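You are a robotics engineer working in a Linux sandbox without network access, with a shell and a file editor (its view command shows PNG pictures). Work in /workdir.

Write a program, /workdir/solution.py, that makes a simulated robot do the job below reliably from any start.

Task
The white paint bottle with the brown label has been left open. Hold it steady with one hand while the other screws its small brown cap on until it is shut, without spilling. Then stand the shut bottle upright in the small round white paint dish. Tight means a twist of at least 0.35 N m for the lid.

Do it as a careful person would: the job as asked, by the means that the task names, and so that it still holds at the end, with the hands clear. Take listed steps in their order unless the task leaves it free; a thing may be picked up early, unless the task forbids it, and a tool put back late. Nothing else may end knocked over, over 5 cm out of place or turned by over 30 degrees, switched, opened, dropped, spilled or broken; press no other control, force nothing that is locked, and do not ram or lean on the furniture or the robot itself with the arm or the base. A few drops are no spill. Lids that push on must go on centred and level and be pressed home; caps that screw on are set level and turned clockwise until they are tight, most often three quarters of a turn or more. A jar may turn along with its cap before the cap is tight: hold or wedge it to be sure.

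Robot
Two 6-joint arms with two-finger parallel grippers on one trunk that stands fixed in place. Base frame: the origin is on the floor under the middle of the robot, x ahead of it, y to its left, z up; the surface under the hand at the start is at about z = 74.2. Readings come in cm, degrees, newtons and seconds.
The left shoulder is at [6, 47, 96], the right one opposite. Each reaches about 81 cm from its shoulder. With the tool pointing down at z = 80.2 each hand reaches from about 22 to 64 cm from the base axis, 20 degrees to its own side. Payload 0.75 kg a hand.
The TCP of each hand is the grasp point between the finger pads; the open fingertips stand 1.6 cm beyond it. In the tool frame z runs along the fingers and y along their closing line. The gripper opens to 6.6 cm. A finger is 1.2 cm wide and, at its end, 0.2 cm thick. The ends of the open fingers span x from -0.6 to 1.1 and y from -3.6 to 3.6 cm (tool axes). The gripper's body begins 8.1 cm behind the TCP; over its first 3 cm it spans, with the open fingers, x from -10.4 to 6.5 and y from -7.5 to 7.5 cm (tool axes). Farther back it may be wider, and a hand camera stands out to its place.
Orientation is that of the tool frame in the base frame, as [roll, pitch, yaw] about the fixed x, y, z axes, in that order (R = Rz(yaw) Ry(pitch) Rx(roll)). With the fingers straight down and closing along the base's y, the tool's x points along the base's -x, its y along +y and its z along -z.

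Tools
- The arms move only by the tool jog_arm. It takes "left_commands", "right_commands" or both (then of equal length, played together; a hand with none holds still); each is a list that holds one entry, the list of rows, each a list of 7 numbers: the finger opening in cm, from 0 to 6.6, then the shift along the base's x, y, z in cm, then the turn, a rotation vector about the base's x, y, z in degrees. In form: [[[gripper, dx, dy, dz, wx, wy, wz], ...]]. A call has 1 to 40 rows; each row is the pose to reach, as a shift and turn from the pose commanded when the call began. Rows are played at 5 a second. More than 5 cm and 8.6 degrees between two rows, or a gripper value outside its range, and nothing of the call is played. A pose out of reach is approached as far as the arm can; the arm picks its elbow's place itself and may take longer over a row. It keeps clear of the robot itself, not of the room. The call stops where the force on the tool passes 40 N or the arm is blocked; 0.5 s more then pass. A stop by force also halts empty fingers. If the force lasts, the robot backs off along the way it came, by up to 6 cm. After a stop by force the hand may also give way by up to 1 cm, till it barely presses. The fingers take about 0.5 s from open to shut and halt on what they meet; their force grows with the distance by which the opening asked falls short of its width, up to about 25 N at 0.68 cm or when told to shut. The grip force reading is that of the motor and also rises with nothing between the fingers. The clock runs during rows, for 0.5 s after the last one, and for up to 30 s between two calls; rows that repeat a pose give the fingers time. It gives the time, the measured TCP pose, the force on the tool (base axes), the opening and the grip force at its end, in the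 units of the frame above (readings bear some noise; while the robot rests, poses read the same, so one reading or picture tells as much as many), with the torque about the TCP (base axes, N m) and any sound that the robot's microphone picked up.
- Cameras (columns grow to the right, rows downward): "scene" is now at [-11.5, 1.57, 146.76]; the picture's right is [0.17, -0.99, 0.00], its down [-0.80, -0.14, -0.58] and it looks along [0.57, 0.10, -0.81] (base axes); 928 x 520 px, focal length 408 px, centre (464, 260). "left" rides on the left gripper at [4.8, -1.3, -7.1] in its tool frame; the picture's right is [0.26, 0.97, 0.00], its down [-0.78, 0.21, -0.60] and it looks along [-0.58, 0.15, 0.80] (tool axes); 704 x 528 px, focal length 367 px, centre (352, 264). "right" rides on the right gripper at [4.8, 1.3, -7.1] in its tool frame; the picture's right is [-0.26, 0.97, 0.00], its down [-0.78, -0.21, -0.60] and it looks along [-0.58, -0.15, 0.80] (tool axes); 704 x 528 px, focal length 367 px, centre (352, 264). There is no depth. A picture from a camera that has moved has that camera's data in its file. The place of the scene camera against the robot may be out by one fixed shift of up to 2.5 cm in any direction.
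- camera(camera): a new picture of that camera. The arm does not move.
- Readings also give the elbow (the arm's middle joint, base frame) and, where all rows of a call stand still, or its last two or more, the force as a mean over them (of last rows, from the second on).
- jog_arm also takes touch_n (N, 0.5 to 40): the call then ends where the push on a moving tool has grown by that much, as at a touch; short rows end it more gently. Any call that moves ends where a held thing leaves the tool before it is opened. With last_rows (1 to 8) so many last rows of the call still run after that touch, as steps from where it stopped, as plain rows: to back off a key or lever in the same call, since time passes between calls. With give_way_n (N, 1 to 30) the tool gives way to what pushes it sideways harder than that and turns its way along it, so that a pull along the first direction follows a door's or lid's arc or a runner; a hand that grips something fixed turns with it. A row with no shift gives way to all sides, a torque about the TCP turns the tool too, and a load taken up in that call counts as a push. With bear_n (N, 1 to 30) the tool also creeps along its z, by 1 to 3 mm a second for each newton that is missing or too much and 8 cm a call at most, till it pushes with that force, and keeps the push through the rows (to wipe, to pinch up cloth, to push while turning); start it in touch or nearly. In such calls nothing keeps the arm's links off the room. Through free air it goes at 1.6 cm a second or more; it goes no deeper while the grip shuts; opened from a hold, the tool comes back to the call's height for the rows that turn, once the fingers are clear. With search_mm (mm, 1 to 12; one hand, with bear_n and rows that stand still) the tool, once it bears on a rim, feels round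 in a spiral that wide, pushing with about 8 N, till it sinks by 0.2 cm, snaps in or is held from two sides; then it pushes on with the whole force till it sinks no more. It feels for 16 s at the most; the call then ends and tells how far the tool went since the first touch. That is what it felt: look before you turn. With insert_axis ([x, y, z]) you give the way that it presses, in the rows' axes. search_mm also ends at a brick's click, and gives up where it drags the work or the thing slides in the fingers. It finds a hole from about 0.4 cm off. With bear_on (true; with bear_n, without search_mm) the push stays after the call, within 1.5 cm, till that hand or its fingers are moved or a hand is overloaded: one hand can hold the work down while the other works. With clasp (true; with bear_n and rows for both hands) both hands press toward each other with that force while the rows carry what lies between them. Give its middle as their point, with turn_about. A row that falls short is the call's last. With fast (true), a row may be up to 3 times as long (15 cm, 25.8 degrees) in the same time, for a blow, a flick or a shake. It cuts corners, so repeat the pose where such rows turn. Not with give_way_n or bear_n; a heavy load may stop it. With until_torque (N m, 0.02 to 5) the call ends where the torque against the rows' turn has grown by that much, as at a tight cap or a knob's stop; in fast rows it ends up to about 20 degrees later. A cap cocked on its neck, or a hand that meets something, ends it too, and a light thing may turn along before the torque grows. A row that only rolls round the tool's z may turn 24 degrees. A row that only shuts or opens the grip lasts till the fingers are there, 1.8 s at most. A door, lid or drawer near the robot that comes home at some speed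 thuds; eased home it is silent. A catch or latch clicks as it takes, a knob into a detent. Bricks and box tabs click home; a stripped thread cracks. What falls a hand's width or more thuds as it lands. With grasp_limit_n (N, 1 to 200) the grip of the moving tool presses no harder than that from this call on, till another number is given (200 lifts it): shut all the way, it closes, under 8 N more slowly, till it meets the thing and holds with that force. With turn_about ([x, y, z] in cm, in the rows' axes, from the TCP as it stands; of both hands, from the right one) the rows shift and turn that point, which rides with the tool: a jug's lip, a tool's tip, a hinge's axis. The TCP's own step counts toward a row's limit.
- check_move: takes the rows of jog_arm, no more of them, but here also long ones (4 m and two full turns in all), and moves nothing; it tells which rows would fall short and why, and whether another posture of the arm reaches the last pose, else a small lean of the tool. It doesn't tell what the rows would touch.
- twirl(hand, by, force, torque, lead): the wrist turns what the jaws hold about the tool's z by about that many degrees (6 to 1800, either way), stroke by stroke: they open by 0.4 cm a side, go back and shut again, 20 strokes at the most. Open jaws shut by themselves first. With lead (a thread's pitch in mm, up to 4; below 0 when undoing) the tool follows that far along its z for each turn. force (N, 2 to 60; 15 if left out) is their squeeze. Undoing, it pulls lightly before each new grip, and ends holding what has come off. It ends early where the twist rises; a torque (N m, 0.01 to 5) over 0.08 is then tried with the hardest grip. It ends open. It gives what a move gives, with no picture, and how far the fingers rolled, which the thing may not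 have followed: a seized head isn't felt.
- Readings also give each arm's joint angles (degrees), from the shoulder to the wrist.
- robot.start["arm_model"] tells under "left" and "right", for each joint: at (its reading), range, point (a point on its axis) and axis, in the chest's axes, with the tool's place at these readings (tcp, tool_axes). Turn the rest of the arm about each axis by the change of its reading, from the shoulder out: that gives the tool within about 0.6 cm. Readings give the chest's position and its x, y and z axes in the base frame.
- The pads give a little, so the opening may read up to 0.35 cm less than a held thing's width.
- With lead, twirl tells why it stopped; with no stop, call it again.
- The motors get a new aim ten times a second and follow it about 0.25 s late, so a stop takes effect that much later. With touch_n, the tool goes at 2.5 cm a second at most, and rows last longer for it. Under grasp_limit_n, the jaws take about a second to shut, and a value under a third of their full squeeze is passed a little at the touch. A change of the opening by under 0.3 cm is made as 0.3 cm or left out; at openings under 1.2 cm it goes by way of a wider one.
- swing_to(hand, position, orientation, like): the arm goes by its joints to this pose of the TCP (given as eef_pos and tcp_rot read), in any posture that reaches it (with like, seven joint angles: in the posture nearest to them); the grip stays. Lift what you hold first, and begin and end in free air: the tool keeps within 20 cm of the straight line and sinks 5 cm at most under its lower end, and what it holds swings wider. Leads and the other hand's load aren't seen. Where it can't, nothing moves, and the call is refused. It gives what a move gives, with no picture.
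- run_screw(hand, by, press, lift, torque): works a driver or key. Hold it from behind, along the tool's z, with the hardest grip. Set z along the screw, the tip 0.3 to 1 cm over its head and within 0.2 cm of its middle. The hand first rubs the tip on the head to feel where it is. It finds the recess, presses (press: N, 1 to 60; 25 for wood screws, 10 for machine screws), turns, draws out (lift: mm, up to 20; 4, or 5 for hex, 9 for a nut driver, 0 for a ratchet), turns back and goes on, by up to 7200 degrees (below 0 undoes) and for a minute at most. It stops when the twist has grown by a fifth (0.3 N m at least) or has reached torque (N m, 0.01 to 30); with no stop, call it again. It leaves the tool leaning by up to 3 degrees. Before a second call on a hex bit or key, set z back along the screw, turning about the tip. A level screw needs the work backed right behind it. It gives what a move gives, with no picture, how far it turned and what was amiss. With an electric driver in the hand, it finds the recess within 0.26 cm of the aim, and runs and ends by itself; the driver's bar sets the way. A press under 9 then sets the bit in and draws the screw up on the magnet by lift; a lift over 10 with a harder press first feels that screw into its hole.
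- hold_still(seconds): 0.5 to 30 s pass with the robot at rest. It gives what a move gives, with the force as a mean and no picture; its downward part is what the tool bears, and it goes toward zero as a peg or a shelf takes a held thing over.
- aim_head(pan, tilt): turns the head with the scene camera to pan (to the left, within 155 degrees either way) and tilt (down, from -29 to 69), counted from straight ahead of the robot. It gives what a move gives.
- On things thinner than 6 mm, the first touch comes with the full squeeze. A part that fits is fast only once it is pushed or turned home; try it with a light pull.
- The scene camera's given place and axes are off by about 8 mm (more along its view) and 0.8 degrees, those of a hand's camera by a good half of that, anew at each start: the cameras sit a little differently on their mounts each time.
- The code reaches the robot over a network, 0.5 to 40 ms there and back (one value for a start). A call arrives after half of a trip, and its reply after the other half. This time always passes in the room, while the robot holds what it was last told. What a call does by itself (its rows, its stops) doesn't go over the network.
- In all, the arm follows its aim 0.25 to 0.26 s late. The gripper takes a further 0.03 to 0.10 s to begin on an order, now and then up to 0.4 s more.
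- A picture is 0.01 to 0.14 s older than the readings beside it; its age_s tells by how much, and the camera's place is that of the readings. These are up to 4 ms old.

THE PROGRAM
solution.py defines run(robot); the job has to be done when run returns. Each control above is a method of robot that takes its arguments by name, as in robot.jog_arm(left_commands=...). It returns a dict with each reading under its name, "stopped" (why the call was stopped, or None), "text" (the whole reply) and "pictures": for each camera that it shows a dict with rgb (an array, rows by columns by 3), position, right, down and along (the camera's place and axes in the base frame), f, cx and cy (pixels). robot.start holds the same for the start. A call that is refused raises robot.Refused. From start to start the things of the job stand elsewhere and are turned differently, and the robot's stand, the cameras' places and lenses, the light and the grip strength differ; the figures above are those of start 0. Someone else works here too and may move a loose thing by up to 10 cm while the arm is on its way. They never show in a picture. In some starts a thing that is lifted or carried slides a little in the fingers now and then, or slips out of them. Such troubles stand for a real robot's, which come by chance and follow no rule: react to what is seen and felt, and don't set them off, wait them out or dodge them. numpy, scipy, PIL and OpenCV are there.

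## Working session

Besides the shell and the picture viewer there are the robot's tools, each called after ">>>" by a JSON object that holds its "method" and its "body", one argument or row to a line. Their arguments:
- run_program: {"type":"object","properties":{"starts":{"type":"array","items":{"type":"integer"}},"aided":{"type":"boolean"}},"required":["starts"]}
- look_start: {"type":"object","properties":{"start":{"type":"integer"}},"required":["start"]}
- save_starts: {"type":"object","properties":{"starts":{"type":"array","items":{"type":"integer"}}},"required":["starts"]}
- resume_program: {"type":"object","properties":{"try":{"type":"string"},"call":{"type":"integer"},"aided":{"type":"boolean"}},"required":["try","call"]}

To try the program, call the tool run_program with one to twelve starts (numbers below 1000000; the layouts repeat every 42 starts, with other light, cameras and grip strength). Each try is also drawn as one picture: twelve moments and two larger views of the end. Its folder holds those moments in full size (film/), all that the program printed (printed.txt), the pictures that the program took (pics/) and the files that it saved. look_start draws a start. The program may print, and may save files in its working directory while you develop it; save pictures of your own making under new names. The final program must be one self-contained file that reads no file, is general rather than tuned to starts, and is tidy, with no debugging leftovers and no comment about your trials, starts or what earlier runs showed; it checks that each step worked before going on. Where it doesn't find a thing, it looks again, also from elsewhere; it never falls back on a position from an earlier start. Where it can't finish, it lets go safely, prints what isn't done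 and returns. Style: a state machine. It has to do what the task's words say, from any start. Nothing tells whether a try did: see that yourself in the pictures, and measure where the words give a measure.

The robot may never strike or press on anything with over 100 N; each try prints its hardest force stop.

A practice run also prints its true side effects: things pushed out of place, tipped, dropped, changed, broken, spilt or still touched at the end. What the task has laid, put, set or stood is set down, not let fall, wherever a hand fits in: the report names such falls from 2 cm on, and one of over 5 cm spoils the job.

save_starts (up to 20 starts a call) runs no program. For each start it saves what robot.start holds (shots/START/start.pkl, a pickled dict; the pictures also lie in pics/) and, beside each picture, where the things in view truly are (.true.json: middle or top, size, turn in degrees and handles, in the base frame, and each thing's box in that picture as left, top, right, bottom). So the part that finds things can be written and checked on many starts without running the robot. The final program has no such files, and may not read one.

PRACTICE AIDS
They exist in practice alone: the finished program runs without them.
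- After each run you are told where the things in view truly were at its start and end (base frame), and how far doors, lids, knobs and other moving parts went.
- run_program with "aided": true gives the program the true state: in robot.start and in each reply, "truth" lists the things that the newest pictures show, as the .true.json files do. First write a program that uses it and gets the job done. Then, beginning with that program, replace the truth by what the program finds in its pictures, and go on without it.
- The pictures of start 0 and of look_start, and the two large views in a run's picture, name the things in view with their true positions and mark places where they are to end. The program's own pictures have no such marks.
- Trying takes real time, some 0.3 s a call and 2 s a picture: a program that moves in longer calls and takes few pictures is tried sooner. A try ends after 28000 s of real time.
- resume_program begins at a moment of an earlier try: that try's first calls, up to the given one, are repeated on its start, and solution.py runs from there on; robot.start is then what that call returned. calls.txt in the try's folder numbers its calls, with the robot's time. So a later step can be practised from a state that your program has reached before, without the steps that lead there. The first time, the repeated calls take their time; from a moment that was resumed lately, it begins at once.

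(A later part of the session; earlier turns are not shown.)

View /workdir/runs/032_start62/film.png

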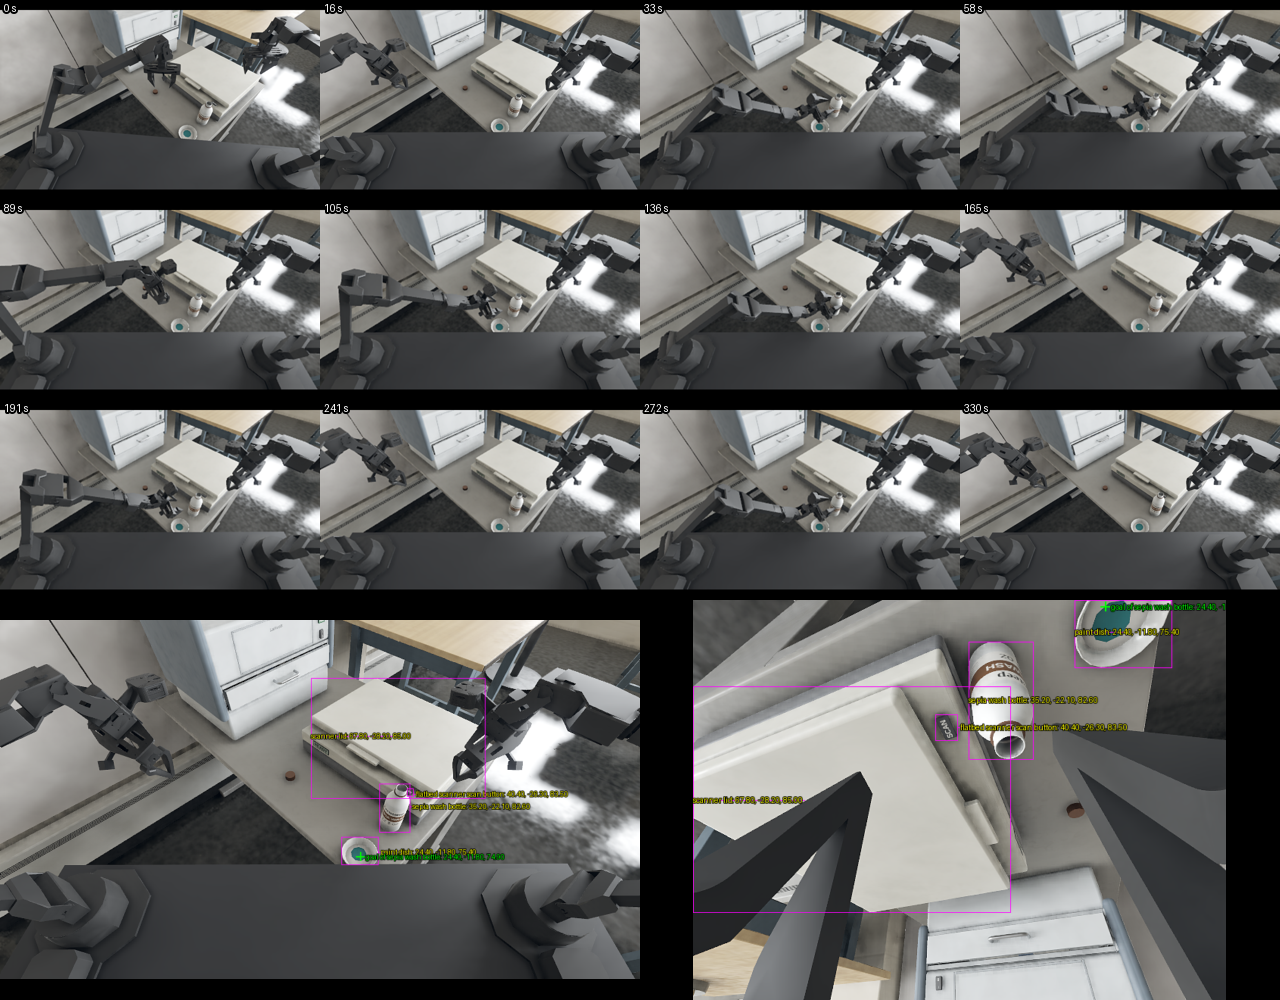

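```bash
cd /workdir && wc -l src/*.py && cat src/e_job.py
```

```text
   76 src/a_head.py
  314 src/b_vision.py
  216 src/c_arm.py
  102 src/d_rig.py
  464 src/e_job.py
 1172 total

# ---------------------------------------------------------------- the job

HOLD_PITCH, HOLD_HEIGHT = 6, 9.8      # the left hand's grip round the bottle
HOLD_POINT = np.array([0, 0, -.7])    # where the bottle's axis lies in the tool frame then
CAP_PITCHES = 58, 44                  # the left hand's grip on the cap, at its steepest and flattest
SEATED = 15.8                         # height of the cap's lower edge when it sits on the neck, loose
TIGHT = .35                           # N m; the wrist's reading adds its own friction to this
LOW_LIFT = 1.                         # how far the carried bottle clears what it passes over
MAX_SETBACKS = 4
SPOTS = grid(np.arange(PLATFORM_FRONT, 70, .5), np.arange(-35, 25, .5), [TABLE])


class Job:
    """The state machine: each state does one step, checks it and names the next."""

    def __init__(self, robot):
        self.rig = Rig(robot)
        self.left, self.right = self.rig.left, self.rig.right
        self.bottle = self.cap = self.dish = np.array([48, 0, TABLE])    # the search begins in the middle of the arms' reach
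        self.neck = self.table = None
        self.held = None              # the cap's place and axes in the left tool frame
        self.cap_is_on = self.cap_is_tight = self.is_done = False
        self.put_back = {}            # for each full hand, the pose at which it took its load

    def run(self):
        state, setbacks = self.survey, 0
        while state is not None:
            try:
                state = state()
            except Setback as setback:
                print(f'{state.__name__}: {setback}')
                setbacks += 1
                self.let_go()
                state = self.survey if setbacks < MAX_SETBACKS else None
        if not self.cap_is_tight:
            print('Not done: the cap is not screwed tight.')
        if not self.is_done:
            print('Not done: the bottle does not stand in the dish.')

    # States

    def survey(self):
        """Get the arms out of the way, find the three things and map the free table."""
        for arm in (self.right, self.left):
            arm.swing(arm.solve(arm.home, pitched(75), 0, np.zeros(3), arm.joints()))
        self.rig.call('aim_head', pan=0, tilt=52)
        view = self.rig.scene_view()
        before = self.find(BOTTLE, view, self.bottle)
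        exact = self.look_at(self.left, BOTTLE, before).place
        self.left.park()
        view = self.rig.scene_view()
        self.bottle = self.find(BOTTLE, view, before)
        shift = min(exact - before, exact - self.bottle, key=np.linalg.norm) * [1, 1, 0]
        if np.linalg.norm(shift) < 4.5:
            self.rig.scene_shift, view.origin, self.bottle = self.rig.scene_shift + shift, view.origin + shift, self.bottle + shift
        self.cap_is_on = locate(view, CAP, self.bottle + SEATED * UP, 2, 0) is not None
        view.blank_out(hull_of(BOTTLE, self.bottle))
        self.dish = self.find(DISH, view, self.dish)
        things = [(DISH, self.dish), (BOTTLE, self.bottle)]
        if not self.cap_is_on:
            self.cap = self.find(CAP, view, self.cap)
            things.append((CAP, self.cap))
        self.table = FreeTable(view, self.rig.room, things)
        return self.stand_in_dish if self.cap_is_tight else self.bring_bottle

    def bring_bottle(self):
        """Move the bottle to a spot where both hands can work on it."""
        spot = self.work_spot()
        if level_distance(spot, self.bottle) > 1:
            if self.left.reaches(self.bottle + HOLD_HEIGHT * UP, HOLD_PITCH, 57):
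                arm, planned = self.left, self.bottle
                self.take_bottle()
            else:
                arm, planned = self.right, self.bottle
                self.take_from_above(NECK, self.bottle, BOTTLE_HEIGHT, 1.15, spot)
            if level_distance(planned, self.bottle) > 3:
                spot = self.work_spot()
            corner, lift = self.way_to(spot, arm)
            if arm is self.left:
                self.carry_by_body([self.bottle, corner, spot], lift)
            else:
                self.carry(arm, corner, lift)
                self.carry(arm, spot, lift)
            self.set_down(arm, 0)
            self.bottle = spot
            if arm is self.right:
                arm.park()
        return self.hold_bottle if self.cap_is_on else self.fetch_cap

    def fetch_cap(self):
        left = self.left
        self.cap = self.look_at(left, CAP, self.cap).place
        above_neck = self.bottle + (BOTTLE_HEIGHT + 5) * UP
        pitch = min(left.steepest_pitch(self.cap + 1.6 * UP, *CAP_PITCHES), left.steepest_pitch(above_neck, *CAP_PITCHES, 54))
        for distance, spread in ((9, 12), (2.5, 3)):
            if self.blocks_cap(self.bottle, 0):
                raise Setback('the bottle stands too near the cap')
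            left.move(left.stand_off(self.cap + .6 * UP, distance + 1.5, pitch), pitched(pitch), within=.4)
            self.cap = self.see(left, CAP, self.cap, spread, level=distance > 5).place
        left.move(self.cap + .45 * UP, pitched(pitch), offset=FINGER_CORNER, step=.6, within=.12)
        self.take(left, 2 * CAP_RADIUS)
        return self.set_cap

    def set_cap(self):
        """Line the cap up with the neck in two views at right angles, and lower it on."""
        left, right = self.left, self.right
        tcp, axes = left.pose()
        self.held = Fit(axes.T @ (self.cap - tcp), axes.T, 0, 0)
        left.rise(TABLE + BOTTLE_HEIGHT + 5.5, step=1.5)
        self.follow_cap(left.camera.look())
        right.travel(right.stand_off(self.bottle + (BOTTLE_HEIGHT + 3) * UP, 15, 0), 55)
        self.bottle = self.see(right, BOTTLE, self.bottle, 12, level=True).place
        left.move(left.stand_off(at_height(self.bottle, TABLE + BOTTLE_HEIGHT + 2.5), 1.5, 0), offset=self.held.place, step=1.5, within=.3)
        self.neck = self.see(left, NECK, at_height(self.bottle, TABLE), 3, level=True).place
        for _ in range(12):
            self.line_up()
            if self.lower_cap(.45) > .25 and self.lower_cap(1.05) > .55:
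                break
            left.nudge(at_height(left.point(self.held.place), self.neck[2] + BOTTLE_HEIGHT + .7), self.held.place, [1])
        else:
            raise Setback('the cap does not go on the neck')
        self.release(left)
        self.cap_is_on = self.sits_on_neck(right.camera.look(), self.bottle)
        if not self.cap_is_on:
            raise Setback('the cap did not stay on the neck')
        right.park()
        return self.hold_bottle

    def line_up(self):
        """Bring the cap level and centred just over the mouth."""
        left = self.left
        for _ in range(8):
            error = self.cap_against_neck()
            tcp, axes = left.pose()
            cap = tcp + axes @ self.held.place
            gap = max(error[2] / 2.5, .4)
            drift = gap * (cap[2] - left.shoulder[2]) / level_distance(cap, left.shoulder) * unit((cap - left.shoulder) * [1, 1, 0])
            shift = gap * UP - error - drift
            if np.linalg.norm(shift * [1, 1, .25]) < .06 and angle_between(axes @ self.held.axes[:, 2], UP) < 2:
                return
            left.move(cap + shift, self.held.axes[:, 2], offset=self.held.place, step=.5, within=.045)

    def lower_cap(self, depth):
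        """Lower the cap by the shoulder alone, which keeps it best in line; gives how far it has gone over the neck."""
        left, mouth = self.left, self.neck[2] + BOTTLE_HEIGHT
        for attempt in range(2):
            cap = left.point(self.held.place)
            if attempt == 0 or mouth - cap[2] < .6 * depth:
                left.nudge(at_height(cap, mouth - depth), self.held.place, [1], learn=False)
        return -self.cap_against_neck()[2]

    def hold_bottle(self):
        self.take_bottle()
        if not self.right.reaches(self.bottle + (BOTTLE_HEIGHT + 3) * UP, 90, FULL_STRETCH):
            raise Setback('the bottle is out of the right hand\'s reach')
        return self.screw_cap

    def screw_cap(self):
        """Turn the cap clockwise, stroke by stroke, until the wrist feels it tight."""
        left, right = self.left, self.right
        self.take_from_above(MOUNTED_CAP, self.bottle + SEATED * UP, CAP_HEIGHT, 1.15)
        del self.put_back[right]
        for _ in range(6):
            self.cap_is_tight = self.stroke()
            right.grip(4.4)
            right.roll_by(-right.joints()[5])
            if self.cap_is_tight:
                self.release(right)
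                self.release(left)
                left.move(left.stand_off(self.bottle + 14.5 * UP, 12, 0), pitched(33))
                return self.stand_in_dish
            self.shut_on(right, 2 * CAP_RADIUS)
        raise Setback('the cap does not come tight')

    def stroke(self):
        """One stroke of the wrist, in small steps once the cap resists; gives whether it has come tight."""
        twists, turned = [0.], 0
        while turned < (140 if twists[-1] < .2 else 190):
            step = 20 if twists[-1] < .2 else 6
            self.right.roll_by(step)
            turned += step
            twists.append(abs(self.right.read('torque')[2]))
            NOTE('twist', turned, twists[-1], self.left.read('torque'))
            if twists[-1] > TIGHT + .27 or min(twists[-5:]) > TIGHT + .12:
                return True
        return False

    def stand_in_dish(self):
        """The right hand carries the bottle by its cap while the left hand's camera watches."""
        left, right = self.left, self.right
        beyond_bottle = level_distance(self.dish, left.shoulder) - level_distance(self.bottle, left.shoulder)
        self.aim_at(left, DISH, left.stand_off(self.dish, max(beyond_bottle - 7, 0), 0), 34)
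        self.follow_dish(left.camera.look(level=True), self.bottle)
        if level_distance(self.bottle, self.dish) < 2 and self.stands_upright_in_dish():
            return self.finish
        self.take_from_above(MOUNTED_CAP, self.bottle + SEATED * UP, CAP_HEIGHT, 1.9, self.dish)
        start, up = self.put_back[right]
        dish_is_seen = self.follow_dish(left.camera.look(), self.bottle)
        way = level_distance(self.bottle, self.dish) - BOTTLE_RADIUS - DISH_RADIUS - 2
        if dish_is_seen and way > 2:
            self.carry(right, self.bottle + way * unit((self.dish - self.bottle) * [1, 1, 0]), LOW_LIFT)
        self.carry(right, self.dish, DISH_HEIGHT + LOW_LIFT)
        for _ in range(5):
            error = self.bottle_against_dish(left.camera.look(), self.bottle + right.point() - start)
            if np.linalg.norm(error) < .3:
                break
            right.move(at_height(right.point() - error, start[2] + DISH_HEIGHT + LOW_LIFT), up, step=.7, within=.15)
        else:
            raise Setback('the bottle does not come to hang over the dish')
        self.set_down(right, DISH_FLOOR)
        right.park()
        if not self.stands_upright_in_dish():
            raise Setback('the bottle does not stand upright in the dish')
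        return self.finish

    def finish(self):
        self.is_done = True
        self.left.park()
        return None

    # Looking

    def see(self, arm, model, near, spread, level=False):
        view = arm.camera.look(level)
        if model is CAP or model is DISH:
            view.blank_out(hull_of(BOTTLE, self.bottle, .3))
        fit = locate(view, model, near, spread)
        if fit is None:
            raise Setback(f'the {arm.side} camera does not see the {model.name} where it was')
        return fit

    def aim_at(self, arm, model, place, distance):
        arm.travel(arm.stand_off(arm.stand_off(at_height(place, TABLE), model.radius + 3, 0), distance, 60), 60)

    def look_at(self, arm, model, near, distance=30):
        """Find a thing with a hand's camera from above all things, wherever it may have been moved meanwhile."""
        self.aim_at(arm, model, near, distance)
        return self.see(arm, model, near, 15, level=True)

    def find(self, model, scene, near):
        """The place of a thing on the table, from the head camera or else from the hands' cameras."""
        fit = locate(scene, model, at_height(near, TABLE), 36, 0)
        if fit is not None:
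            return scene.slide_to(fit.place, TABLE, model.mark)
        for arm, x, y in ((self.left, *near[:2]), (self.left, 57, 12), (self.right, 50, 0), (self.left, 34, -15)):
            try:
                return at_height(self.look_at(arm, model, np.array([x, y, TABLE]), 36).place, TABLE)
            except Setback:
                continue
            finally:
                arm.park()
        raise Setback(f'the {model.name} is not found')

    def follow_cap(self, view):
        """Find the cap in the left fingers, where it may have slid or turned."""
        tcp, axes = self.left.pose()
        place, frame = tcp + axes @ self.held.place, turn(turn_of(axes @ self.held.axes) * [1, 1, 0])
        cap = fit_outline(view, cap_outline, place, frame, .3, (5, 5, .01), (8, 4, 3, 2))
        if cap.share < .5:
            cap = locate(view, CAP, place, 1, tilt=10)
        if cap is None or self.left.read('finger_gap') < 2:
            raise Setback('the cap is no longer in the fingers')
        self.held = Fit(axes.T @ (cap.place - tcp), axes.T @ cap.axes, cap.share, cap.count)
        return cap

    def cap_against_neck(self):
        """The offset of the held cap from the bottle's mouth."""
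        front, side = self.left.camera.look(), self.right.camera.look()
        cap = self.follow_cap(front)
        front.blank_out(hull_of(CAP, cap.place))
        if cap.place[2] > self.neck[2] + BOTTLE_HEIGHT + .1:
            neck = locate(front, NECK, self.neck, 1.5)
            if neck is None:
                raise Setback('the bottle\'s neck is not seen under the cap')
            self.neck = neck.place
        bottle = locate(side, BOTTLE, self.bottle, 2)
        offset, count = cap.place - self.neck, 0
        if bottle is not None:
            sideways = unit(np.cross(UP, bottle.place - side.origin))
            slack = .02 + .3 * np.abs(sideways + UP)
            beside = fit_outline(side, cap_outline, bottle.place + offset, cap.axes, slack, .01, (4, 3, 2))
            count = beside.count
            if beside.count >= 20:
                across = np.array([unit(np.cross(UP, self.neck - front.origin)), sideways, UP])
                offset = np.linalg.solve(across, [across[0] @ offset, sideways @ (beside.place - bottle.place), offset[2]])
        NOTE('offset', cap.place - self.neck, offset, 'tilt', turn_of(cap.axes)[:2], cap.count, count)
        return offset - BOTTLE_HEIGHT * UP

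    def bottle_against_dish(self, view, near):
        """The level offset from the dish of the bottle, whose height is known better than its distance."""
        bottle = locate(view, BOTTLE, near, 3)
        if bottle is None:
            raise Setback('the bottle is not seen at the dish')
        if not self.follow_dish(view, bottle.place):
            raise Setback('the dish is not seen')
        return (view.slide_to(bottle.place, near[2], BOTTLE.mark) - view.slide_to(self.dish, TABLE, DISH.mark)) * [1, 1, 0]

    def follow_dish(self, view, bottle):
        """Find the dish again, as far as the bottle leaves it in sight; gives whether it is seen."""
        view.blank_out(hull_of(BOTTLE, bottle, .2))
        dish = locate(view, DISH, self.dish, 12)
        if dish is not None:
            self.dish = dish.place
        return dish is not None

    def stands_upright_in_dish(self):
        view, place = self.left.camera.look(), at_height(self.dish, TABLE + DISH_FLOOR)
        return self.sits_on_neck(view, place) and np.linalg.norm(self.bottle_against_dish(view, place)) < 1.3

    def label_height(self):
        """The height of the brown label's upper edge against the left hand, which holds the bottle."""
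        view, axis, heights = self.left.camera.look(), self.left.point(HOLD_POINT), np.arange(-5, -.5, .05)
        front = axis + BOTTLE_RADIUS * round_axis(view.origin - axis, np.linspace(-35, 35, 29))
        pixels = view.project(front + heights[:, None, None] * UP)
        redness = np.ma.array(sample(view.redness, pixels), mask=sample(view.clear, pixels) < 1)
        steps = np.ma.median(redness[:-6] - redness[6:], axis=1).filled(0)
        return heights[3 + steps.argmax()] if steps.max() > .07 else heights[0]

    def sits_on_neck(self, view, near):
        """Whether the cap is seen low on the neck, straight above the label."""
        bottle = locate(view, BOTTLE, near, 2.5)
        cap = bottle and locate(view, CAP, bottle.place + SEATED * UP, 1)
        return cap is not None and cap.place[2] - bottle.place[2] < SEATED + .5

    # Planning

    def blocks_cap(self, places, margin):
        """Whether a bottle at these places is in the way of the left hand as it takes the cap."""
        ahead = unit((self.cap - self.left.shoulder) * [1, 1, 0])
        return (np.abs((places - self.cap) @ np.cross(UP, ahead)) < 11 + margin) & ((places - self.cap) @ ahead < 8.3 + margin)

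    def lift_for(self, start, spots):
        """How high the bottle has to be carried on the straight way to each spot."""
        way = np.linspace(start, spots, 20)
        lift = np.full(way.shape[1:-1], LOW_LIFT)
        for model, place in [(DISH, self.dish)] + ([] if self.cap_is_on else [(CAP, self.cap)]):
            margin = min(BOTTLE_RADIUS + model.radius + 1.5, level_distance(start, place) - .1)
            lift = np.maximum(lift, (level_distance(way, place).min(axis=0) < margin) * (model.height + LOW_LIFT))
        return lift

    def from_platform(self, spots):
        """How far the left hand keeps from the robot's platform as it holds the bottle at each spot."""
        ahead = unit((spots - self.left.shoulder) * [1, 1, 0])
        return spots[:, 0] - 11 * ahead[:, 0] - 7.5 * np.abs(ahead[:, 1]) - PLATFORM_FRONT - .5

    def way_to(self, spot, arm):
        """A corner by which the bottle goes round the other things where there is room, and the lift for that way."""
        start, up = self.put_back[arm]
        corners = SPOTS[(self.table.room_at(SPOTS) > BOTTLE_RADIUS - 1) & (self.from_platform(SPOTS) > 0)
                        & arm.reaches(SPOTS + start - self.bottle + LOW_LIFT * UP, np.degrees(np.arcsin(-up[2])))]
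        corners = np.vstack([(self.bottle + spot) / 2, corners])
        lifts = np.maximum(self.lift_for(self.bottle, corners), self.lift_for(spot, corners))
        best = (20 * lifts + level_distance(corners, self.bottle) + level_distance(corners, spot)).argmin()
        return corners[best], lifts[best]

    def work_spot(self):
        """The nearest free spot where the left hand can cap and hold the bottle and the right one stands over it."""
        spots = np.vstack([at_height(self.bottle, TABLE), SPOTS[level_distance(SPOTS, self.bottle) > 2.5]])
        from_left, from_right = (level_distance(spots, arm.shoulder) for arm in (self.left, self.right))
        margins = np.array([55.5 - from_right, from_right - 36, 71.5 - from_left, from_left - 50, self.from_platform(spots),
                            level_distance(spots, self.dish) - BOTTLE_RADIUS - DISH_RADIUS - 1,
                            self.table.room_at(spots) - BOTTLE_RADIUS])
        margins[-2:, 0] = np.maximum(margins[-2:, 0], 1.5)
        allowed = (margins > 0).all(axis=0)
        if not self.cap_is_on:
            allowed &= ~self.blocks_cap(spots, 1.5)
        if not allowed.any():
            raise Setback('there is no free spot that both hands reach')
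        cost = (np.clip(2.5 - margins, 0, None) ** 2).sum(axis=0) + 2 * self.lift_for(self.bottle, spots)
        cost += .05 * level_distance(spots, self.bottle) + .5 * np.clip(from_left - 62, 0, None)
        cost[0] -= 6
        return spots[np.where(allowed, cost, np.inf).argmin()]

    # Handling

    def shut_on(self, arm, width):
        if abs(arm.grip(0) - width + .25) > .45:
            raise Setback(f'the {arm.side} fingers missed their hold')

    def take(self, arm, width):
        tcp, axes = arm.pose()
        self.put_back[arm] = tcp, axes.T @ UP
        self.shut_on(arm, width)

    def take_bottle(self):
        """The left hand closes round the bottle's body."""
        left = self.left
        self.bottle = self.look_at(left, BOTTLE, self.bottle).place
        for back, height, pitch, spread in ((12, 14.5, 33, 12), (4.5, HOLD_HEIGHT + 1.5, HOLD_PITCH, 2.5)):
            left.move(left.stand_off(self.bottle + height * UP, back, 0), pitched(pitch), within=.3)
            self.bottle = self.see(left, BOTTLE, self.bottle, spread, level=True).place
        left.move(self.bottle + HOLD_HEIGHT * UP, pitched(HOLD_PITCH), offset=HOLD_POINT, step=.7)
        self.take(left, 2 * BOTTLE_RADIUS - .3)
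        self.bottle = at_height(self.bottle, TABLE)

    def take_from_above(self, model, place, top, depth, goal=None):
        """The right hand closes on the cap or the neck; with a goal, leaning as far as it must to reach that too."""
        right = self.right
        pitch = 90 if goal is None else min(right.steepest_pitch(at_height(end, place[2] + top + 4), 90, 55) for end in (place, goal))
        if level_distance(right.point(), place) > 3:
            hover_pitch = right.steepest_pitch(at_height(place, SAFE_HEIGHT), pitch, 50)
            right.travel(right.stand_off(at_height(place, SAFE_HEIGHT), 2, 0), hover_pitch)
            place = self.see(right, model, place, 3, level=True).place
        for clearance in (1., -depth):
            right.move(place + (top + clearance) * UP, pitched(pitch), offset=FINGER_END, step=.7, within=.15 if clearance > 0 else .05)
            place = self.see(right, model, place, 2, level=clearance > 0).place
        if level_distance(right.point(FINGER_END), place) > .08:
            right.move(place + (top + clearance) * UP, pitched(pitch), offset=FINGER_END, step=.7, within=.05)
        self.take(right, 2 * (NECK_RADIUS if model is NECK else CAP_RADIUS))
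        self.bottle = at_height(place, TABLE)

    def carry(self, arm, goal, lift):
        """Raise the bottle this far off the table and move it over the goal."""
        start, up = self.put_back[arm]
        if arm.point()[2] < start[2] + lift - .35:
            arm.move(at_height(arm.point(), start[2] + lift), up, step=.5, within=.12)
        if level_distance(arm.point(), start + goal - self.bottle) > .5:
            arm.move(at_height(start + goal - self.bottle, start[2] + lift), up, step=1., within=.25)

    def carry_by_body(self, way, lift):
        """The left hand carries the bottle in short legs, and after each allows for how far it has slid in the fingers."""
        label, slide = self.label_height(), 0
        legs = [np.linspace(a, b, int(level_distance(a, b) / 7) + 2)[1:] for a, b in zip(way, way[1:])]
        for stop in np.vstack([way[0], *legs]):
            self.carry(self.left, stop, lift + slide)
            slide = max(label - self.label_height(), 0)
            NOTE('label', label, slide)

    def set_down(self, arm, rise):
        """Lower the load till it stands, `rise` higher than where it was taken, and let it go."""
        start, up = self.put_back[arm]
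        arm.move(at_height(arm.point(), start[2] + rise - .35), up, step=.4, learn=False)
        self.release(arm)

    def release(self, arm):
        """Open the fingers a little, draw them away slowly, and only then open them wide."""
        arm.grip(arm.opening or min(arm.gap() + 1, OPEN))
        self.put_back.pop(arm, None)
        tcp, axes = arm.pose()
        arm.move(tcp - 4.5 * axes[:, 2] + UP, step=.4)
        arm.grip(OPEN)

    def let_go(self):
        """Put whatever is held back where it was taken, and draw both hands away."""
        for arm in (self.right, self.left):
            try:
                if arm in self.put_back and arm.read('finger_gap') > 1:
                    start, up = self.put_back[arm]
                    if level_distance(arm.point(), start) > 1.5:
                        over = BOTTLE_HEIGHT + 4 if start[2] < TABLE + 4 else DISH_HEIGHT + 1
                        arm.move(at_height(arm.point(), start[2] + over), up, step=.7)
                        arm.move(start + over * UP, up, step=1., within=.3)
                    self.set_down(arm, 0)
                elif arm.opening < OPEN or arm.point()[2] < SAFE_HEIGHT - 3:
                    self.release(arm)
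                arm.park()
            except Setback as setback:
                print(f'letting go: {setback}')
        self.put_back.clear()


def run(robot):
    Job(robot).run()
```

```bash
cd /workdir && cat src/a_head.py src/c_arm.py
```

```text
"""Screw the cap on the paint bottle and stand the bottle in the paint dish.

The left hand brings the bottle to a spot that both arms reach, sets the cap on its neck and
holds it; the right hand screws the cap tight and lifts the bottle into the dish. All things
are found in pictures, and every grasp is steered by the camera of the hand that makes it.
Lengths are in cm and angles in degrees, in the base frame unless a name says otherwise.
"""
from collections import namedtuple
from contextlib import suppress

import cv2
import numpy as np
from scipy.ndimage import map_coordinates
from scipy.optimize import least_squares
from scipy.spatial.transform import Rotation

UP = np.array([0., 0., 1.])
TABLE = 74.2

BOTTLE_RADIUS, BOTTLE_HEIGHT = 3.17, 16.8
CAP_RADIUS, CAP_HEIGHT = 1.7, 1.6
DISH_RADIUS, DISH_HEIGHT, DISH_FLOOR = 4.96, 2.3, .4

OPEN = 6.6
WRIST_TO_TCP = 20.
EASY_STRETCH, FULL_STRETCH = 58.5, 59.8    # from the shoulder to the wrist
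FINGER_END, FINGER_CORNER = np.array([0, 0, 1.15]), np.array([.96, 0, 1.15])    # in the tool frame
SAFE_HEIGHT = TABLE + 26
PLATFORM_FRONT = 18.


class Setback(Exception):
    """A step did not work; it may be tried again."""


# ---------------------------------------------------------------- geometry

def unit(vector):
    return vector / np.maximum(np.linalg.norm(vector, axis=-1, keepdims=True), 1e-9)


def turn(rotation_vector):
    return cv2.Rodrigues(np.radians(np.asarray(rotation_vector, float)))[0]


def turn_of(matrix):
    return Rotation.from_matrix(matrix).as_rotvec(degrees=True)


def axes_of(roll_pitch_yaw):
    roll, pitch, yaw = roll_pitch_yaw
    return turn([0, 0, yaw]) @ turn([0, pitch, 0]) @ turn([roll, 0, 0])


def squared_up(columns):
    """The rotation matrix nearest to three rounded axes."""
    left, _, right = np.linalg.svd(np.column_stack(columns))
    return left @ right


def at_height(point, z):
    return np.array([point[0], point[1], z], float)


def level_distance(a, b):
    return np.linalg.norm(np.asarray(a)[..., :2] - np.asarray(b)[..., :2], axis=-1)


def angle_between(a, b):
    return np.degrees(np.arccos(np.clip(unit(a) @ unit(b), -1, 1)))


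def pitched(pitch):
    """Where 'up' lies in the tool frame when the fingers point this far below level."""
    return np.array([-np.cos(np.radians(pitch)), 0., -np.sin(np.radians(pitch))])


# ---------------------------------------------------------------- arms

class Arm:
    """One arm. Poses are a tool point, the direction of 'up' in the tool frame and the wrist's roll."""

    JOINTS = [0, 1, 3, 4, 5, 6]

    def __init__(self, rig, side):
        self.rig, self.side = rig, side
        model, chest = rig.readings['arm_model'][side], np.array(rig.readings['chest position'])
        self.model_joints = np.array(model['at'])[self.JOINTS]
        self.pivots = np.array(model['point'])[self.JOINTS] + chest
        self.hinges = unit(np.array(model['axis'], float)[self.JOINTS])
        self.model_tcp = np.array(model['tcp']) + chest
        self.model_axes = squared_up(model['tool_axes'])
        self.shoulder = self.pivots[1]
        self.roll_axis = np.round(self.hinges[5] @ self.model_axes)
        self.sightings, self.joint_errors, self.skew = [], np.zeros(6), np.eye(3)
        self.home = np.array([28, .65 * self.shoulder[1], SAFE_HEIGHT + 6])
        self.opening = OPEN
        self.aim, self.aim_is_known = self.joints(), False
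        # Each joint comes to rest between these two offsets from its command (sag and friction).
        self.rising = np.array([-.17, .25, 0, -.15, -.1, -.25])
        self.falling = np.array([.13, 2.2, .8, .15, .35, .2])
        self.camera = HandCamera(self)

    def read(self, name):
        return np.array(self.rig.readings[f'{self.side}_{name}'], float)

    def forward(self, joints):
        """The TCP and the tool's axes as the motors tell them."""
        rotation, shift = np.eye(3), np.zeros(3)
        for hinge, pivot, angle in zip(self.hinges, self.pivots, joints - self.model_joints):
            step = turn(hinge * angle)
            shift = shift + rotation @ (pivot - step @ pivot)
            rotation = rotation @ step
        return rotation @ self.model_tcp + shift, rotation @ self.model_axes

    def pose(self, joints=None):
        """The TCP and the tool's axes as they truly lie."""
        tcp, axes = self.forward((self.joints() if joints is None else joints) + self.joint_errors)
        return tcp, axes @ self.skew

    def learn_axes(self, true_axes):
        """Explain the measured axes by errors of the joint readings that hardly move the TCP of a hanging hand."""
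        self.sightings.append((self.joints(), true_axes))

        def misfit(errors):
            leans = [turn_of(self.forward(joints + errors)[1] @ axes.T) for joints, axes in self.sightings]
            drift = self.forward(self.model_joints + errors)[0] - self.model_tcp
            return np.r_[np.ravel(leans) / len(leans) ** .5, 2 * drift, .2 * errors]
        self.joint_errors = newton(misfit, self.joint_errors, steps=3)
        self.skew = self.forward(self.joints() + self.joint_errors)[1].T @ true_axes

    def joints(self):
        """The joint readings, refined by the finer reading of the tool's pose."""
        rough = self.read('joint angles')[self.JOINTS]
        tcp, axes = self.read('eef_pos'), axes_of(self.read('tcp_rot'))

        def misfit(joints):
            point, frame = self.forward(joints)
            return np.r_[5 * (point - tcp), .7 * turn_of(frame @ axes.T), joints - rough]
        return newton(misfit, rough, steps=1)

    def point(self, offset=(0, 0, 0)):
        tcp, axes = self.pose()
        return tcp + axes @ offset

    def solve(self, target, up, roll, offset, seed):
        """Joints for a pose; the heading is left free, so that the forearm hardly has to roll."""
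        def misfit(joints):
            tcp, axes = self.pose(joints)
            return np.r_[tcp + axes @ offset - target, 30 * (axes.T @ UP - up), .015 * joints[3], .005 * (joints[5] - roll)]
        joints = newton(misfit, seed, steps=12)
        if np.linalg.norm(misfit(joints)[:3]) > .1 or joints[2] < 20:
            raise Setback(f'the {self.side} arm does not reach {np.round(target)}')
        return joints

    def swing(self, joints):
        """Go to a posture by the robot's own planning, which also makes the commanded pose known."""
        tcp, axes = self.forward(joints)
        self.rig.call('swing_to', hand=self.side, position=tcp.tolist(), like=np.insert(joints, 2, 0).tolist(),
                      orientation=Rotation.from_matrix(axes).as_euler('xyz', degrees=True).tolist())
        self.aim, self.aim_is_known = joints, True

    def play(self, commands, openings=()):
        openings = [*openings] + [self.opening] * (len(commands) - len(openings))
        for first in range(0, len(commands), 40):
            batch = commands[first:first + 40]
            tcp, axes = self.forward(self.aim)
            rows = [[opening, *(point - tcp).tolist(), *turn_of(frame @ axes.T).tolist()]
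                    for opening, (point, frame) in zip(openings[first:], map(self.forward, batch))]
            reply = self.rig.call('jog_arm', **{f'{self.side}_commands': [rows]})
            self.aim = self.joints() if reply['stopped'] else batch[-1]
            if reply['stopped'] or 'out of reach' in reply['text']:
                self.aim_is_known = False
            if reply['stopped']:
                raise Setback(f'the {self.side} arm was stopped: {reply["stopped"]}')
            if np.linalg.norm(self.read('eef_pos') - self.forward(self.aim)[0]) > 6:
                self.aim = self.joints() - (self.rising + self.falling) / 2
                raise Setback(f'the {self.side} arm fell short of its aim')

    def follow(self, path, learn=True):
        """Run through joint positions, leading each joint by its sag and friction."""
        start = last = self.joints()
        way, middle, commands = np.zeros(6), (self.rising + self.falling) / 2, []
        for joints in path:
            moving = np.abs(joints - last) > .02
            way, last = np.where(moving, np.sign(joints - last), way), np.where(moving, joints, last)
            commands.append(joints - np.select([way > 0, way < 0], [self.rising, self.falling], middle))
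        self.play(commands + commands[-1:] * 2 + [path[-1] - middle])
        if learn:
            error = np.clip(self.joints() - path[-1], -1.5, 1.5) * [.3, .6, .5, .25, .25, .25]
            self.rising = self.rising + error * np.select([way > 0, way < 0], [1, .4], .4)
            self.falling = np.maximum(self.falling + error * np.select([way > 0, way < 0], [.4, 1], .4), self.rising + .15)

    def glide(self, target, up, roll, offset, step, learn):
        joints = self.joints()
        tcp, axes = self.pose(joints)
        start, start_up, start_roll = tcp + axes @ offset, axes.T @ UP, joints[5]
        rows = max(np.linalg.norm(target - start) / step, angle_between(up, start_up) / 3, abs(roll - start_roll) / 6)
        path = []
        for share in (1 - np.cos(np.linspace(0, np.pi, int(1.5 * rows) + 2)[1:])) / 2:
            joints = self.solve(start + share * (target - start), unit(start_up + share * (up - start_up)),
                                start_roll + share * (roll - start_roll), offset, joints)
            path.append(joints)
        self.follow(path, learn)

    def nudge(self, target, offset, free=(0, 1, 4), learn=True):
        """Make a short move by these joints alone, while friction holds the others."""
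        start, picks = self.joints(), np.eye(6)[list(free)]

        def misfit(change):
            tcp, axes = self.pose(start + change @ picks)
            return tcp + axes @ offset - target
        change = newton(misfit, np.zeros(len(free)), steps=3) @ picks
        self.follow(np.linspace(start, start + change, int(np.abs(change).max() / .3) + 2)[1:], learn)

    def move(self, target, up=None, roll=0., offset=(0, 0, 0), step=2., within=None, learn=True):
        """Bring a point of the tool to the target in a straight line; with `within`, correct until it is that near."""
        offset = np.asarray(offset, float)
        up = self.pose()[1].T @ UP if up is None else up
        for attempt in range(9 if within else 1):
            error, lean = self.point(offset) - target, angle_between(self.pose()[1].T @ UP, up)
            if attempt > 0 and np.linalg.norm(error * [1, 1, .3]) < within:
                return
            if within and np.linalg.norm(error * [1, 1, .3]) < .3 and lean < 1.2 and abs(self.joints()[5] - roll) < 5:
                self.nudge(target, offset)
            else:
                self.glide(target, up, roll, offset, step, learn)

    def rise(self, height, step=2.):
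        """Go up to this height, drawing the hand in if the arm is too short to go straight up."""
        tcp, axes = self.pose()
        wrist = at_height(tcp, height) - WRIST_TO_TCP * axes[:, 2] - self.shoulder
        excess = np.hypot(*wrist[:2]) - np.sqrt(EASY_STRETCH ** 2 - wrist[2] ** 2)
        self.move(self.stand_off(at_height(tcp, height), max(excess, 0), 0), step=step)

    def travel(self, target, pitch):
        """Go to a pose by way of a height at which the hand passes over everything on the table."""
        if self.point()[2] < SAFE_HEIGHT - 2:
            self.rise(SAFE_HEIGHT)
        self.move(at_height(target, max(target[2], SAFE_HEIGHT)), pitched(pitch), step=3)
        if not self.aim_is_known:
            with suppress(Setback):
                self.swing(self.aim)
        if target[2] < SAFE_HEIGHT:
            self.move(target, pitched(pitch))

    def park(self):
        if np.linalg.norm(self.point() - self.home) > 3:
            self.travel(self.home, 75)

    def stand_off(self, point, distance, pitch):
        """Where the TCP is when the fingers point at something from this distance."""
        ahead = unit((point - self.shoulder) * [1, 1, 0])
        return point - distance * (np.cos(np.radians(pitch)) * ahead - np.sin(np.radians(pitch)) * UP)

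    def reaches(self, point, pitch, stretch=EASY_STRETCH):
        return np.linalg.norm(self.stand_off(point, WRIST_TO_TCP, pitch) - self.shoulder, axis=-1) < stretch

    def steepest_pitch(self, point, steepest, flattest, stretch=EASY_STRETCH):
        """The steepest pitch of the fingers in this range at which the arm gets to the point without stretching farther."""
        if not self.reaches(point, flattest, FULL_STRETCH):
            raise Setback(f'the {self.side} arm does not reach {np.round(point)}')
        return next((pitch for pitch in range(steepest, flattest, -1) if self.reaches(point, pitch, stretch)), flattest)

    def roll_by(self, angle):
        """Turn the wrist alone, clockwise as seen from the arm."""
        steps = np.linspace(0, angle, int(abs(angle) / 7) + 2)[1:, None]
        self.play(list(self.aim + steps * [0, 0, 0, 0, 0, self.roll_axis[2]]))

    def gap(self):
        return min(float(self.read('finger_gap')), OPEN)

    def grip(self, opening):
        """Open or shut the fingers gently; gives the gap that they come to."""
        self.opening, end = float(opening), max(opening, 2.)
        way = np.linspace(self.gap(), end, int(abs(end - self.gap()) / .4) + 1)[1:]
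        self.play([self.aim] * (len(way) + 3), way.tolist())
        return self.gap()


def newton(misfit, start, steps):
    """Least squares for a small, nearly linear problem."""
    values = np.array(start, float)
    for _ in range(steps):
        error = misfit(values)
        slopes = np.column_stack([(misfit(values + nudge) - error) / 1e-3 for nudge in 1e-3 * np.eye(len(values))])
        change = np.linalg.lstsq(slopes, -error, rcond=None)[0]
        values += change / max(1, np.abs(change).max() / 15)
        if np.abs(change).max() < 2e-3:
            break
    return values
```

```bash
cd /workdir && cat src/d_rig.py && cat dev/log.py && ls tools && ls -d runs/* tries/* 2>/dev/null | tail -20; ls
```

```text
def camera_axes(picture):
    return squared_up([picture['right'], picture['down'], picture['along']])


class HandCamera:
    """Finds its own place on the hand from the fingers, and the hand's true lean from the room's edges."""

    def __init__(self, arm):
        self.arm = arm
        picture, axes = arm.rig.readings['pictures'][arm.side], axes_of(arm.read('tcp_rot'))
        self.given = axes.T @ (picture['position'] - arm.read('eef_pos')), axes.T @ camera_axes(picture)
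        self.offset, self.axes = self.given
        self.open_finger_pictures = [picture['rgb']]
        self.merit = .62

    def calibrate(self, picture):
        """Fit the fingers' edges in this picture and in the mean of all so far, where the backgrounds blur away."""
        self.open_finger_pictures.append(picture['rgb'])
        outline, shifts = finger_outline(OPEN), grid(*[np.arange(-1.6, 1.61, .1)] * 3)
        for rgb in (picture['rgb'], np.mean(self.open_finger_pictures, axis=0).astype(np.uint8)):
            view = View({**picture, 'rgb': rgb}, *self.given)
            normals = project_outline(view, outline, np.zeros(3), np.eye(3))[1]
            pixels, light = view.project(shifts[:, None] + outline.points), cv2.GaussianBlur(view.light, (0, 0), 2)
            contrast = np.clip(sample(light, pixels + 3 * normals) - sample(light, pixels - 3 * normals), -.2, .7)
            for shift in best_apart(shifts, contrast.mean(axis=1), 4, .45):
                fit = fit_outline(view, lambda eye: outline, shift, np.eye(3), 1, .25, (6, 3, 2))
                merit = fit.share - .05 * fit.place @ fit.place
                if merit > self.merit:
                    self.offset, self.axes = fit.axes.T @ (self.given[0] - fit.place), fit.axes.T @ self.given[1]
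                    self.merit = merit

    def look(self, level=False):
        """A new view; with `level`, one that is wide enough to measure the hand's lean in."""
        arm = self.arm
        picture = arm.rig.call('camera', camera=arm.side)['pictures'][arm.side]
        gap = arm.gap()
        if gap > OPEN - .1 and self.merit < .93 and len(self.open_finger_pictures) < 7:
            self.calibrate(picture)
        tcp, axes = arm.pose()
        view = View(picture, tcp + axes @ self.offset, axes @ self.axes)
        for side in (-1, 1):
            view.blank_out(tcp + finger_hull(gap, side) @ axes.T)
        if level:
            reach, slack = (3, 1.2) if arm.sightings else (9, 4.)
            guesses = grid(*[np.arange(-reach, reach + 1.)] * 3)
            arm.learn_axes(turn(room_turn(view, arm.rig.room, guesses, slack)) @ axes)
            tcp, axes = arm.pose()
            view.origin, view.axes = tcp + axes @ self.offset, axes @ self.axes
        return view


class Rig:
    """The robot with its latest readings, its arms and its head camera."""

    def __init__(self, robot):
        self.robot, self.readings = robot, dict(robot.start)
        self.left, self.right = Arm(self, 'left'), Arm(self, 'right')
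        self.room = None
        self.scene_shift = np.zeros(3)

    def call(self, name, **arguments):
        try:
            reply = getattr(self.robot, name)(**arguments)
        except self.robot.Refused as refusal:
            raise Setback(f'{name} was refused: {refusal}') from refusal
        self.readings.update(reply)
        return reply

    def scene_view(self):
        picture = self.call('camera', camera='scene')['pictures']['scene']
        view = View(picture, picture['position'] + self.scene_shift, camera_axes(picture))
        if self.room is None:
            correction = room_turn(view, np.eye(3), grid([0], [0], np.arange(-45., 45)), np.array([1, 1, 100]))
            self.room = turn([0, 0, -turn_of(turn(correction))[2]])
        view.axes = turn(room_turn(view, self.room, [np.zeros(3)], 1.)) @ view.axes
        return view


class FreeTable:
    """The rectangle of plain table top round the things, square to the room."""

    def __init__(self, view, room, things):
        self.room = room
        marks = np.arange(-100, 100, .5)
        pixels = view.project(grid(marks, marks, [TABLE]) @ room.T)
        for model, place in things:
            view.blank_out(hull_of(model, place, 1))
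        light = np.ma.array(sample(view.light, pixels), mask=sample(view.clear, pixels) < .5).reshape(len(marks), -1)
        places = np.array([place for _, place in things]) @ room
        self.low, self.high = places.min(axis=0)[:2] - 3, places.max(axis=0)[:2] + 3
        among = [(marks >= low) & (marks <= high) for low, high in zip(self.low, self.high)]
        top = np.ma.median(light[among[1]][:, among[0]])
        for axis, profile in enumerate((np.ma.median(light[among[1]], axis=0), np.ma.median(light[:, among[0]], axis=1))):
            other = marks[np.abs(profile.filled(top) / top - 1) > .13]
            self.low[axis] = other[other < places[:, axis].min()].max(initial=self.low[axis] - 25)
            self.high[axis] = other[other > places[:, axis].max()].min(initial=self.high[axis] + 25)

    def room_at(self, points):
        """How far inside the rectangle the points lie."""
        local = (points @ self.room)[..., :2]
        return np.minimum(local - self.low, self.high - local).min(axis=-1)


# ---- development wrapper
import pickle, warnings
warnings.filterwarnings('ignore')
np.set_printoptions(precision=2, suppress=True, linewidth=200)
class Logged:
    def __init__(s, robot):
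        s.r = robot; s.start = robot.start; s.Refused = robot.Refused; s.log = []; s.truth = {}; s.notes = []
        s.note('start', {}, robot.start)
    def note(s, name, kw, rep):
        for t in rep.get('truth', []) or []:
            if isinstance(t, dict): s.truth[t['name']] = t
        e = {k: v for k, v in rep.items() if k != 'pictures'}
        e['pictures'] = {c: dict(p) for c, p in (rep.get('pictures') or {}).items()}
        s.log.append((name, kw, e))
    def __getattr__(s, name):
        def f(**kw):
            rep = getattr(s.r, name)(**kw); s.note(name, kw, rep); return rep
        return f
    def save(s):
        for _, _, e in s.log:
            for p in e['pictures'].values():
                if not isinstance(p['rgb'], bytes): p['rgb'] = cv2.imencode('.jpg', p['rgb'][..., ::-1], [cv2.IMWRITE_JPEG_QUALITY, 98, cv2.IMWRITE_JPEG_SAMPLING_FACTOR, cv2.IMWRITE_JPEG_SAMPLING_FACTOR_444])[1].tobytes()
        pickle.dump(s.log, open('log.pkl', 'wb')); pickle.dump(s.notes, open('notes.pkl', 'wb'))
LOG = None
def NOTE(*a): LOG.notes.append(('note', len(LOG.log) - 1, a))
_follow = Arm.follow
def _logged_follow(self, path, learn=True):
    q0 = self.joints(); lo, hi = self.rising.copy(), self.falling.copy()
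    _follow(self, path, learn)
    LOG.notes.append(('follow', len(LOG.log) - 1, self.side, q0, np.array(path), self.joints(), lo, hi, learn, self.forward(self.joints())[0] - self.forward(path[-1])[0]))
Arm.follow = _logged_follow
_locate = locate
def _T():
    return {k: np.array(LOG.truth[n]['centre']) - [0, 0, h] for k, n, h in (('bottle', 'sepia wash bottle', 8.4), ('neck', 'sepia wash bottle', 8.4), ('cap', 'lid', .8), ('dish', 'paint dish', 1.15)) if n in LOG.truth}
_vinit = View.__init__
def _view_init(self, picture, origin, axes):
    _vinit(self, picture, origin, axes); self.index = len(LOG.log) - 1
View.__init__ = _view_init
def locate(view, model, near, spread, *a, **k):
    fit = _locate(view, model, near, spread, *a, **k)
    LOG.notes.append(('locate', view.index, model.name, view.origin.copy(), view.axes.copy(), np.array(near), spread, a, k, None if fit is None else tuple(fit), _T().get(model.name), np.packbits(view.clear > .5)))
    return fit
_look = HandCamera.look
def _logged_look(self, level=False):
    v = _look(self, level)
    LOG.notes.append(('look', v.index, self.arm.side, level, np.r_[self.arm.joint_errors, turn_of(self.arm.skew)], self.offset - self.given[0], turn_of(self.axes @ self.given[1].T), self.arm.joints(), self.arm.pose(), self.merit))
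    return v
HandCamera.look = _logged_look

def _wrap(name):
    f = getattr(Job, name)
    def g(self, *a, **k):
        LOG.notes.append(('state', len(LOG.log) - 1, name, self.rig.readings['clock']))
        r = f(self, *a, **k)
        if name == 'work_spot': LOG.notes.append(('spot', len(LOG.log) - 1, r, self.bottle, self.lift_for(self.bottle, r)))
        return r
    g.__name__ = name; setattr(Job, name, g)
for _n in ('survey', 'bring_bottle', 'fetch_cap', 'set_cap', 'hold_bottle', 'screw_cap', 'stand_in_dish', 'finish', 'let_go', 'work_spot'): _wrap(_n)
_run = run
def run(robot):
    global LOG
    LOG = Logged(robot)
    try:
        _run(LOG)
    finally:
        LOG.save()
b1.py
c1.py
c2.py
d1.py
dev.sh
f1.py
f2.py
f3.py
final.sh
j1.py
j2.py
j3.py
j4.py
j5.py
j6.py
l1.py
l2.py
l3.py
l4.py
lab.py
lab2.py
mk.sh
mont.py
mv.py
n1.py
n2.py
plot.py
r1.py
s1.py
summ.py
t1.py
t2.py
t3.py
t4.py
t5.py
top.py
tr.py
ut.py
v1.py
v2.py
vt.py
w1.py
w2.py
w3.py
w4.py
runs/031_start15
runs/031_start17
runs/031_start21
runs/031_start23
runs/031_start24
runs/031_start27
runs/031_start30
runs/031_start34
runs/032_start21
runs/032_start56
runs/032_start60
runs/032_start62
runs/032_start67
runs/032_start68
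runs/032_start70
runs/032_start74
runs/032_start75
runs/032_start79
runs/032_start82
runs/032_start83
__pycache__
dev
pics
runs
shots
solution.py
src
start0
tools
view
```

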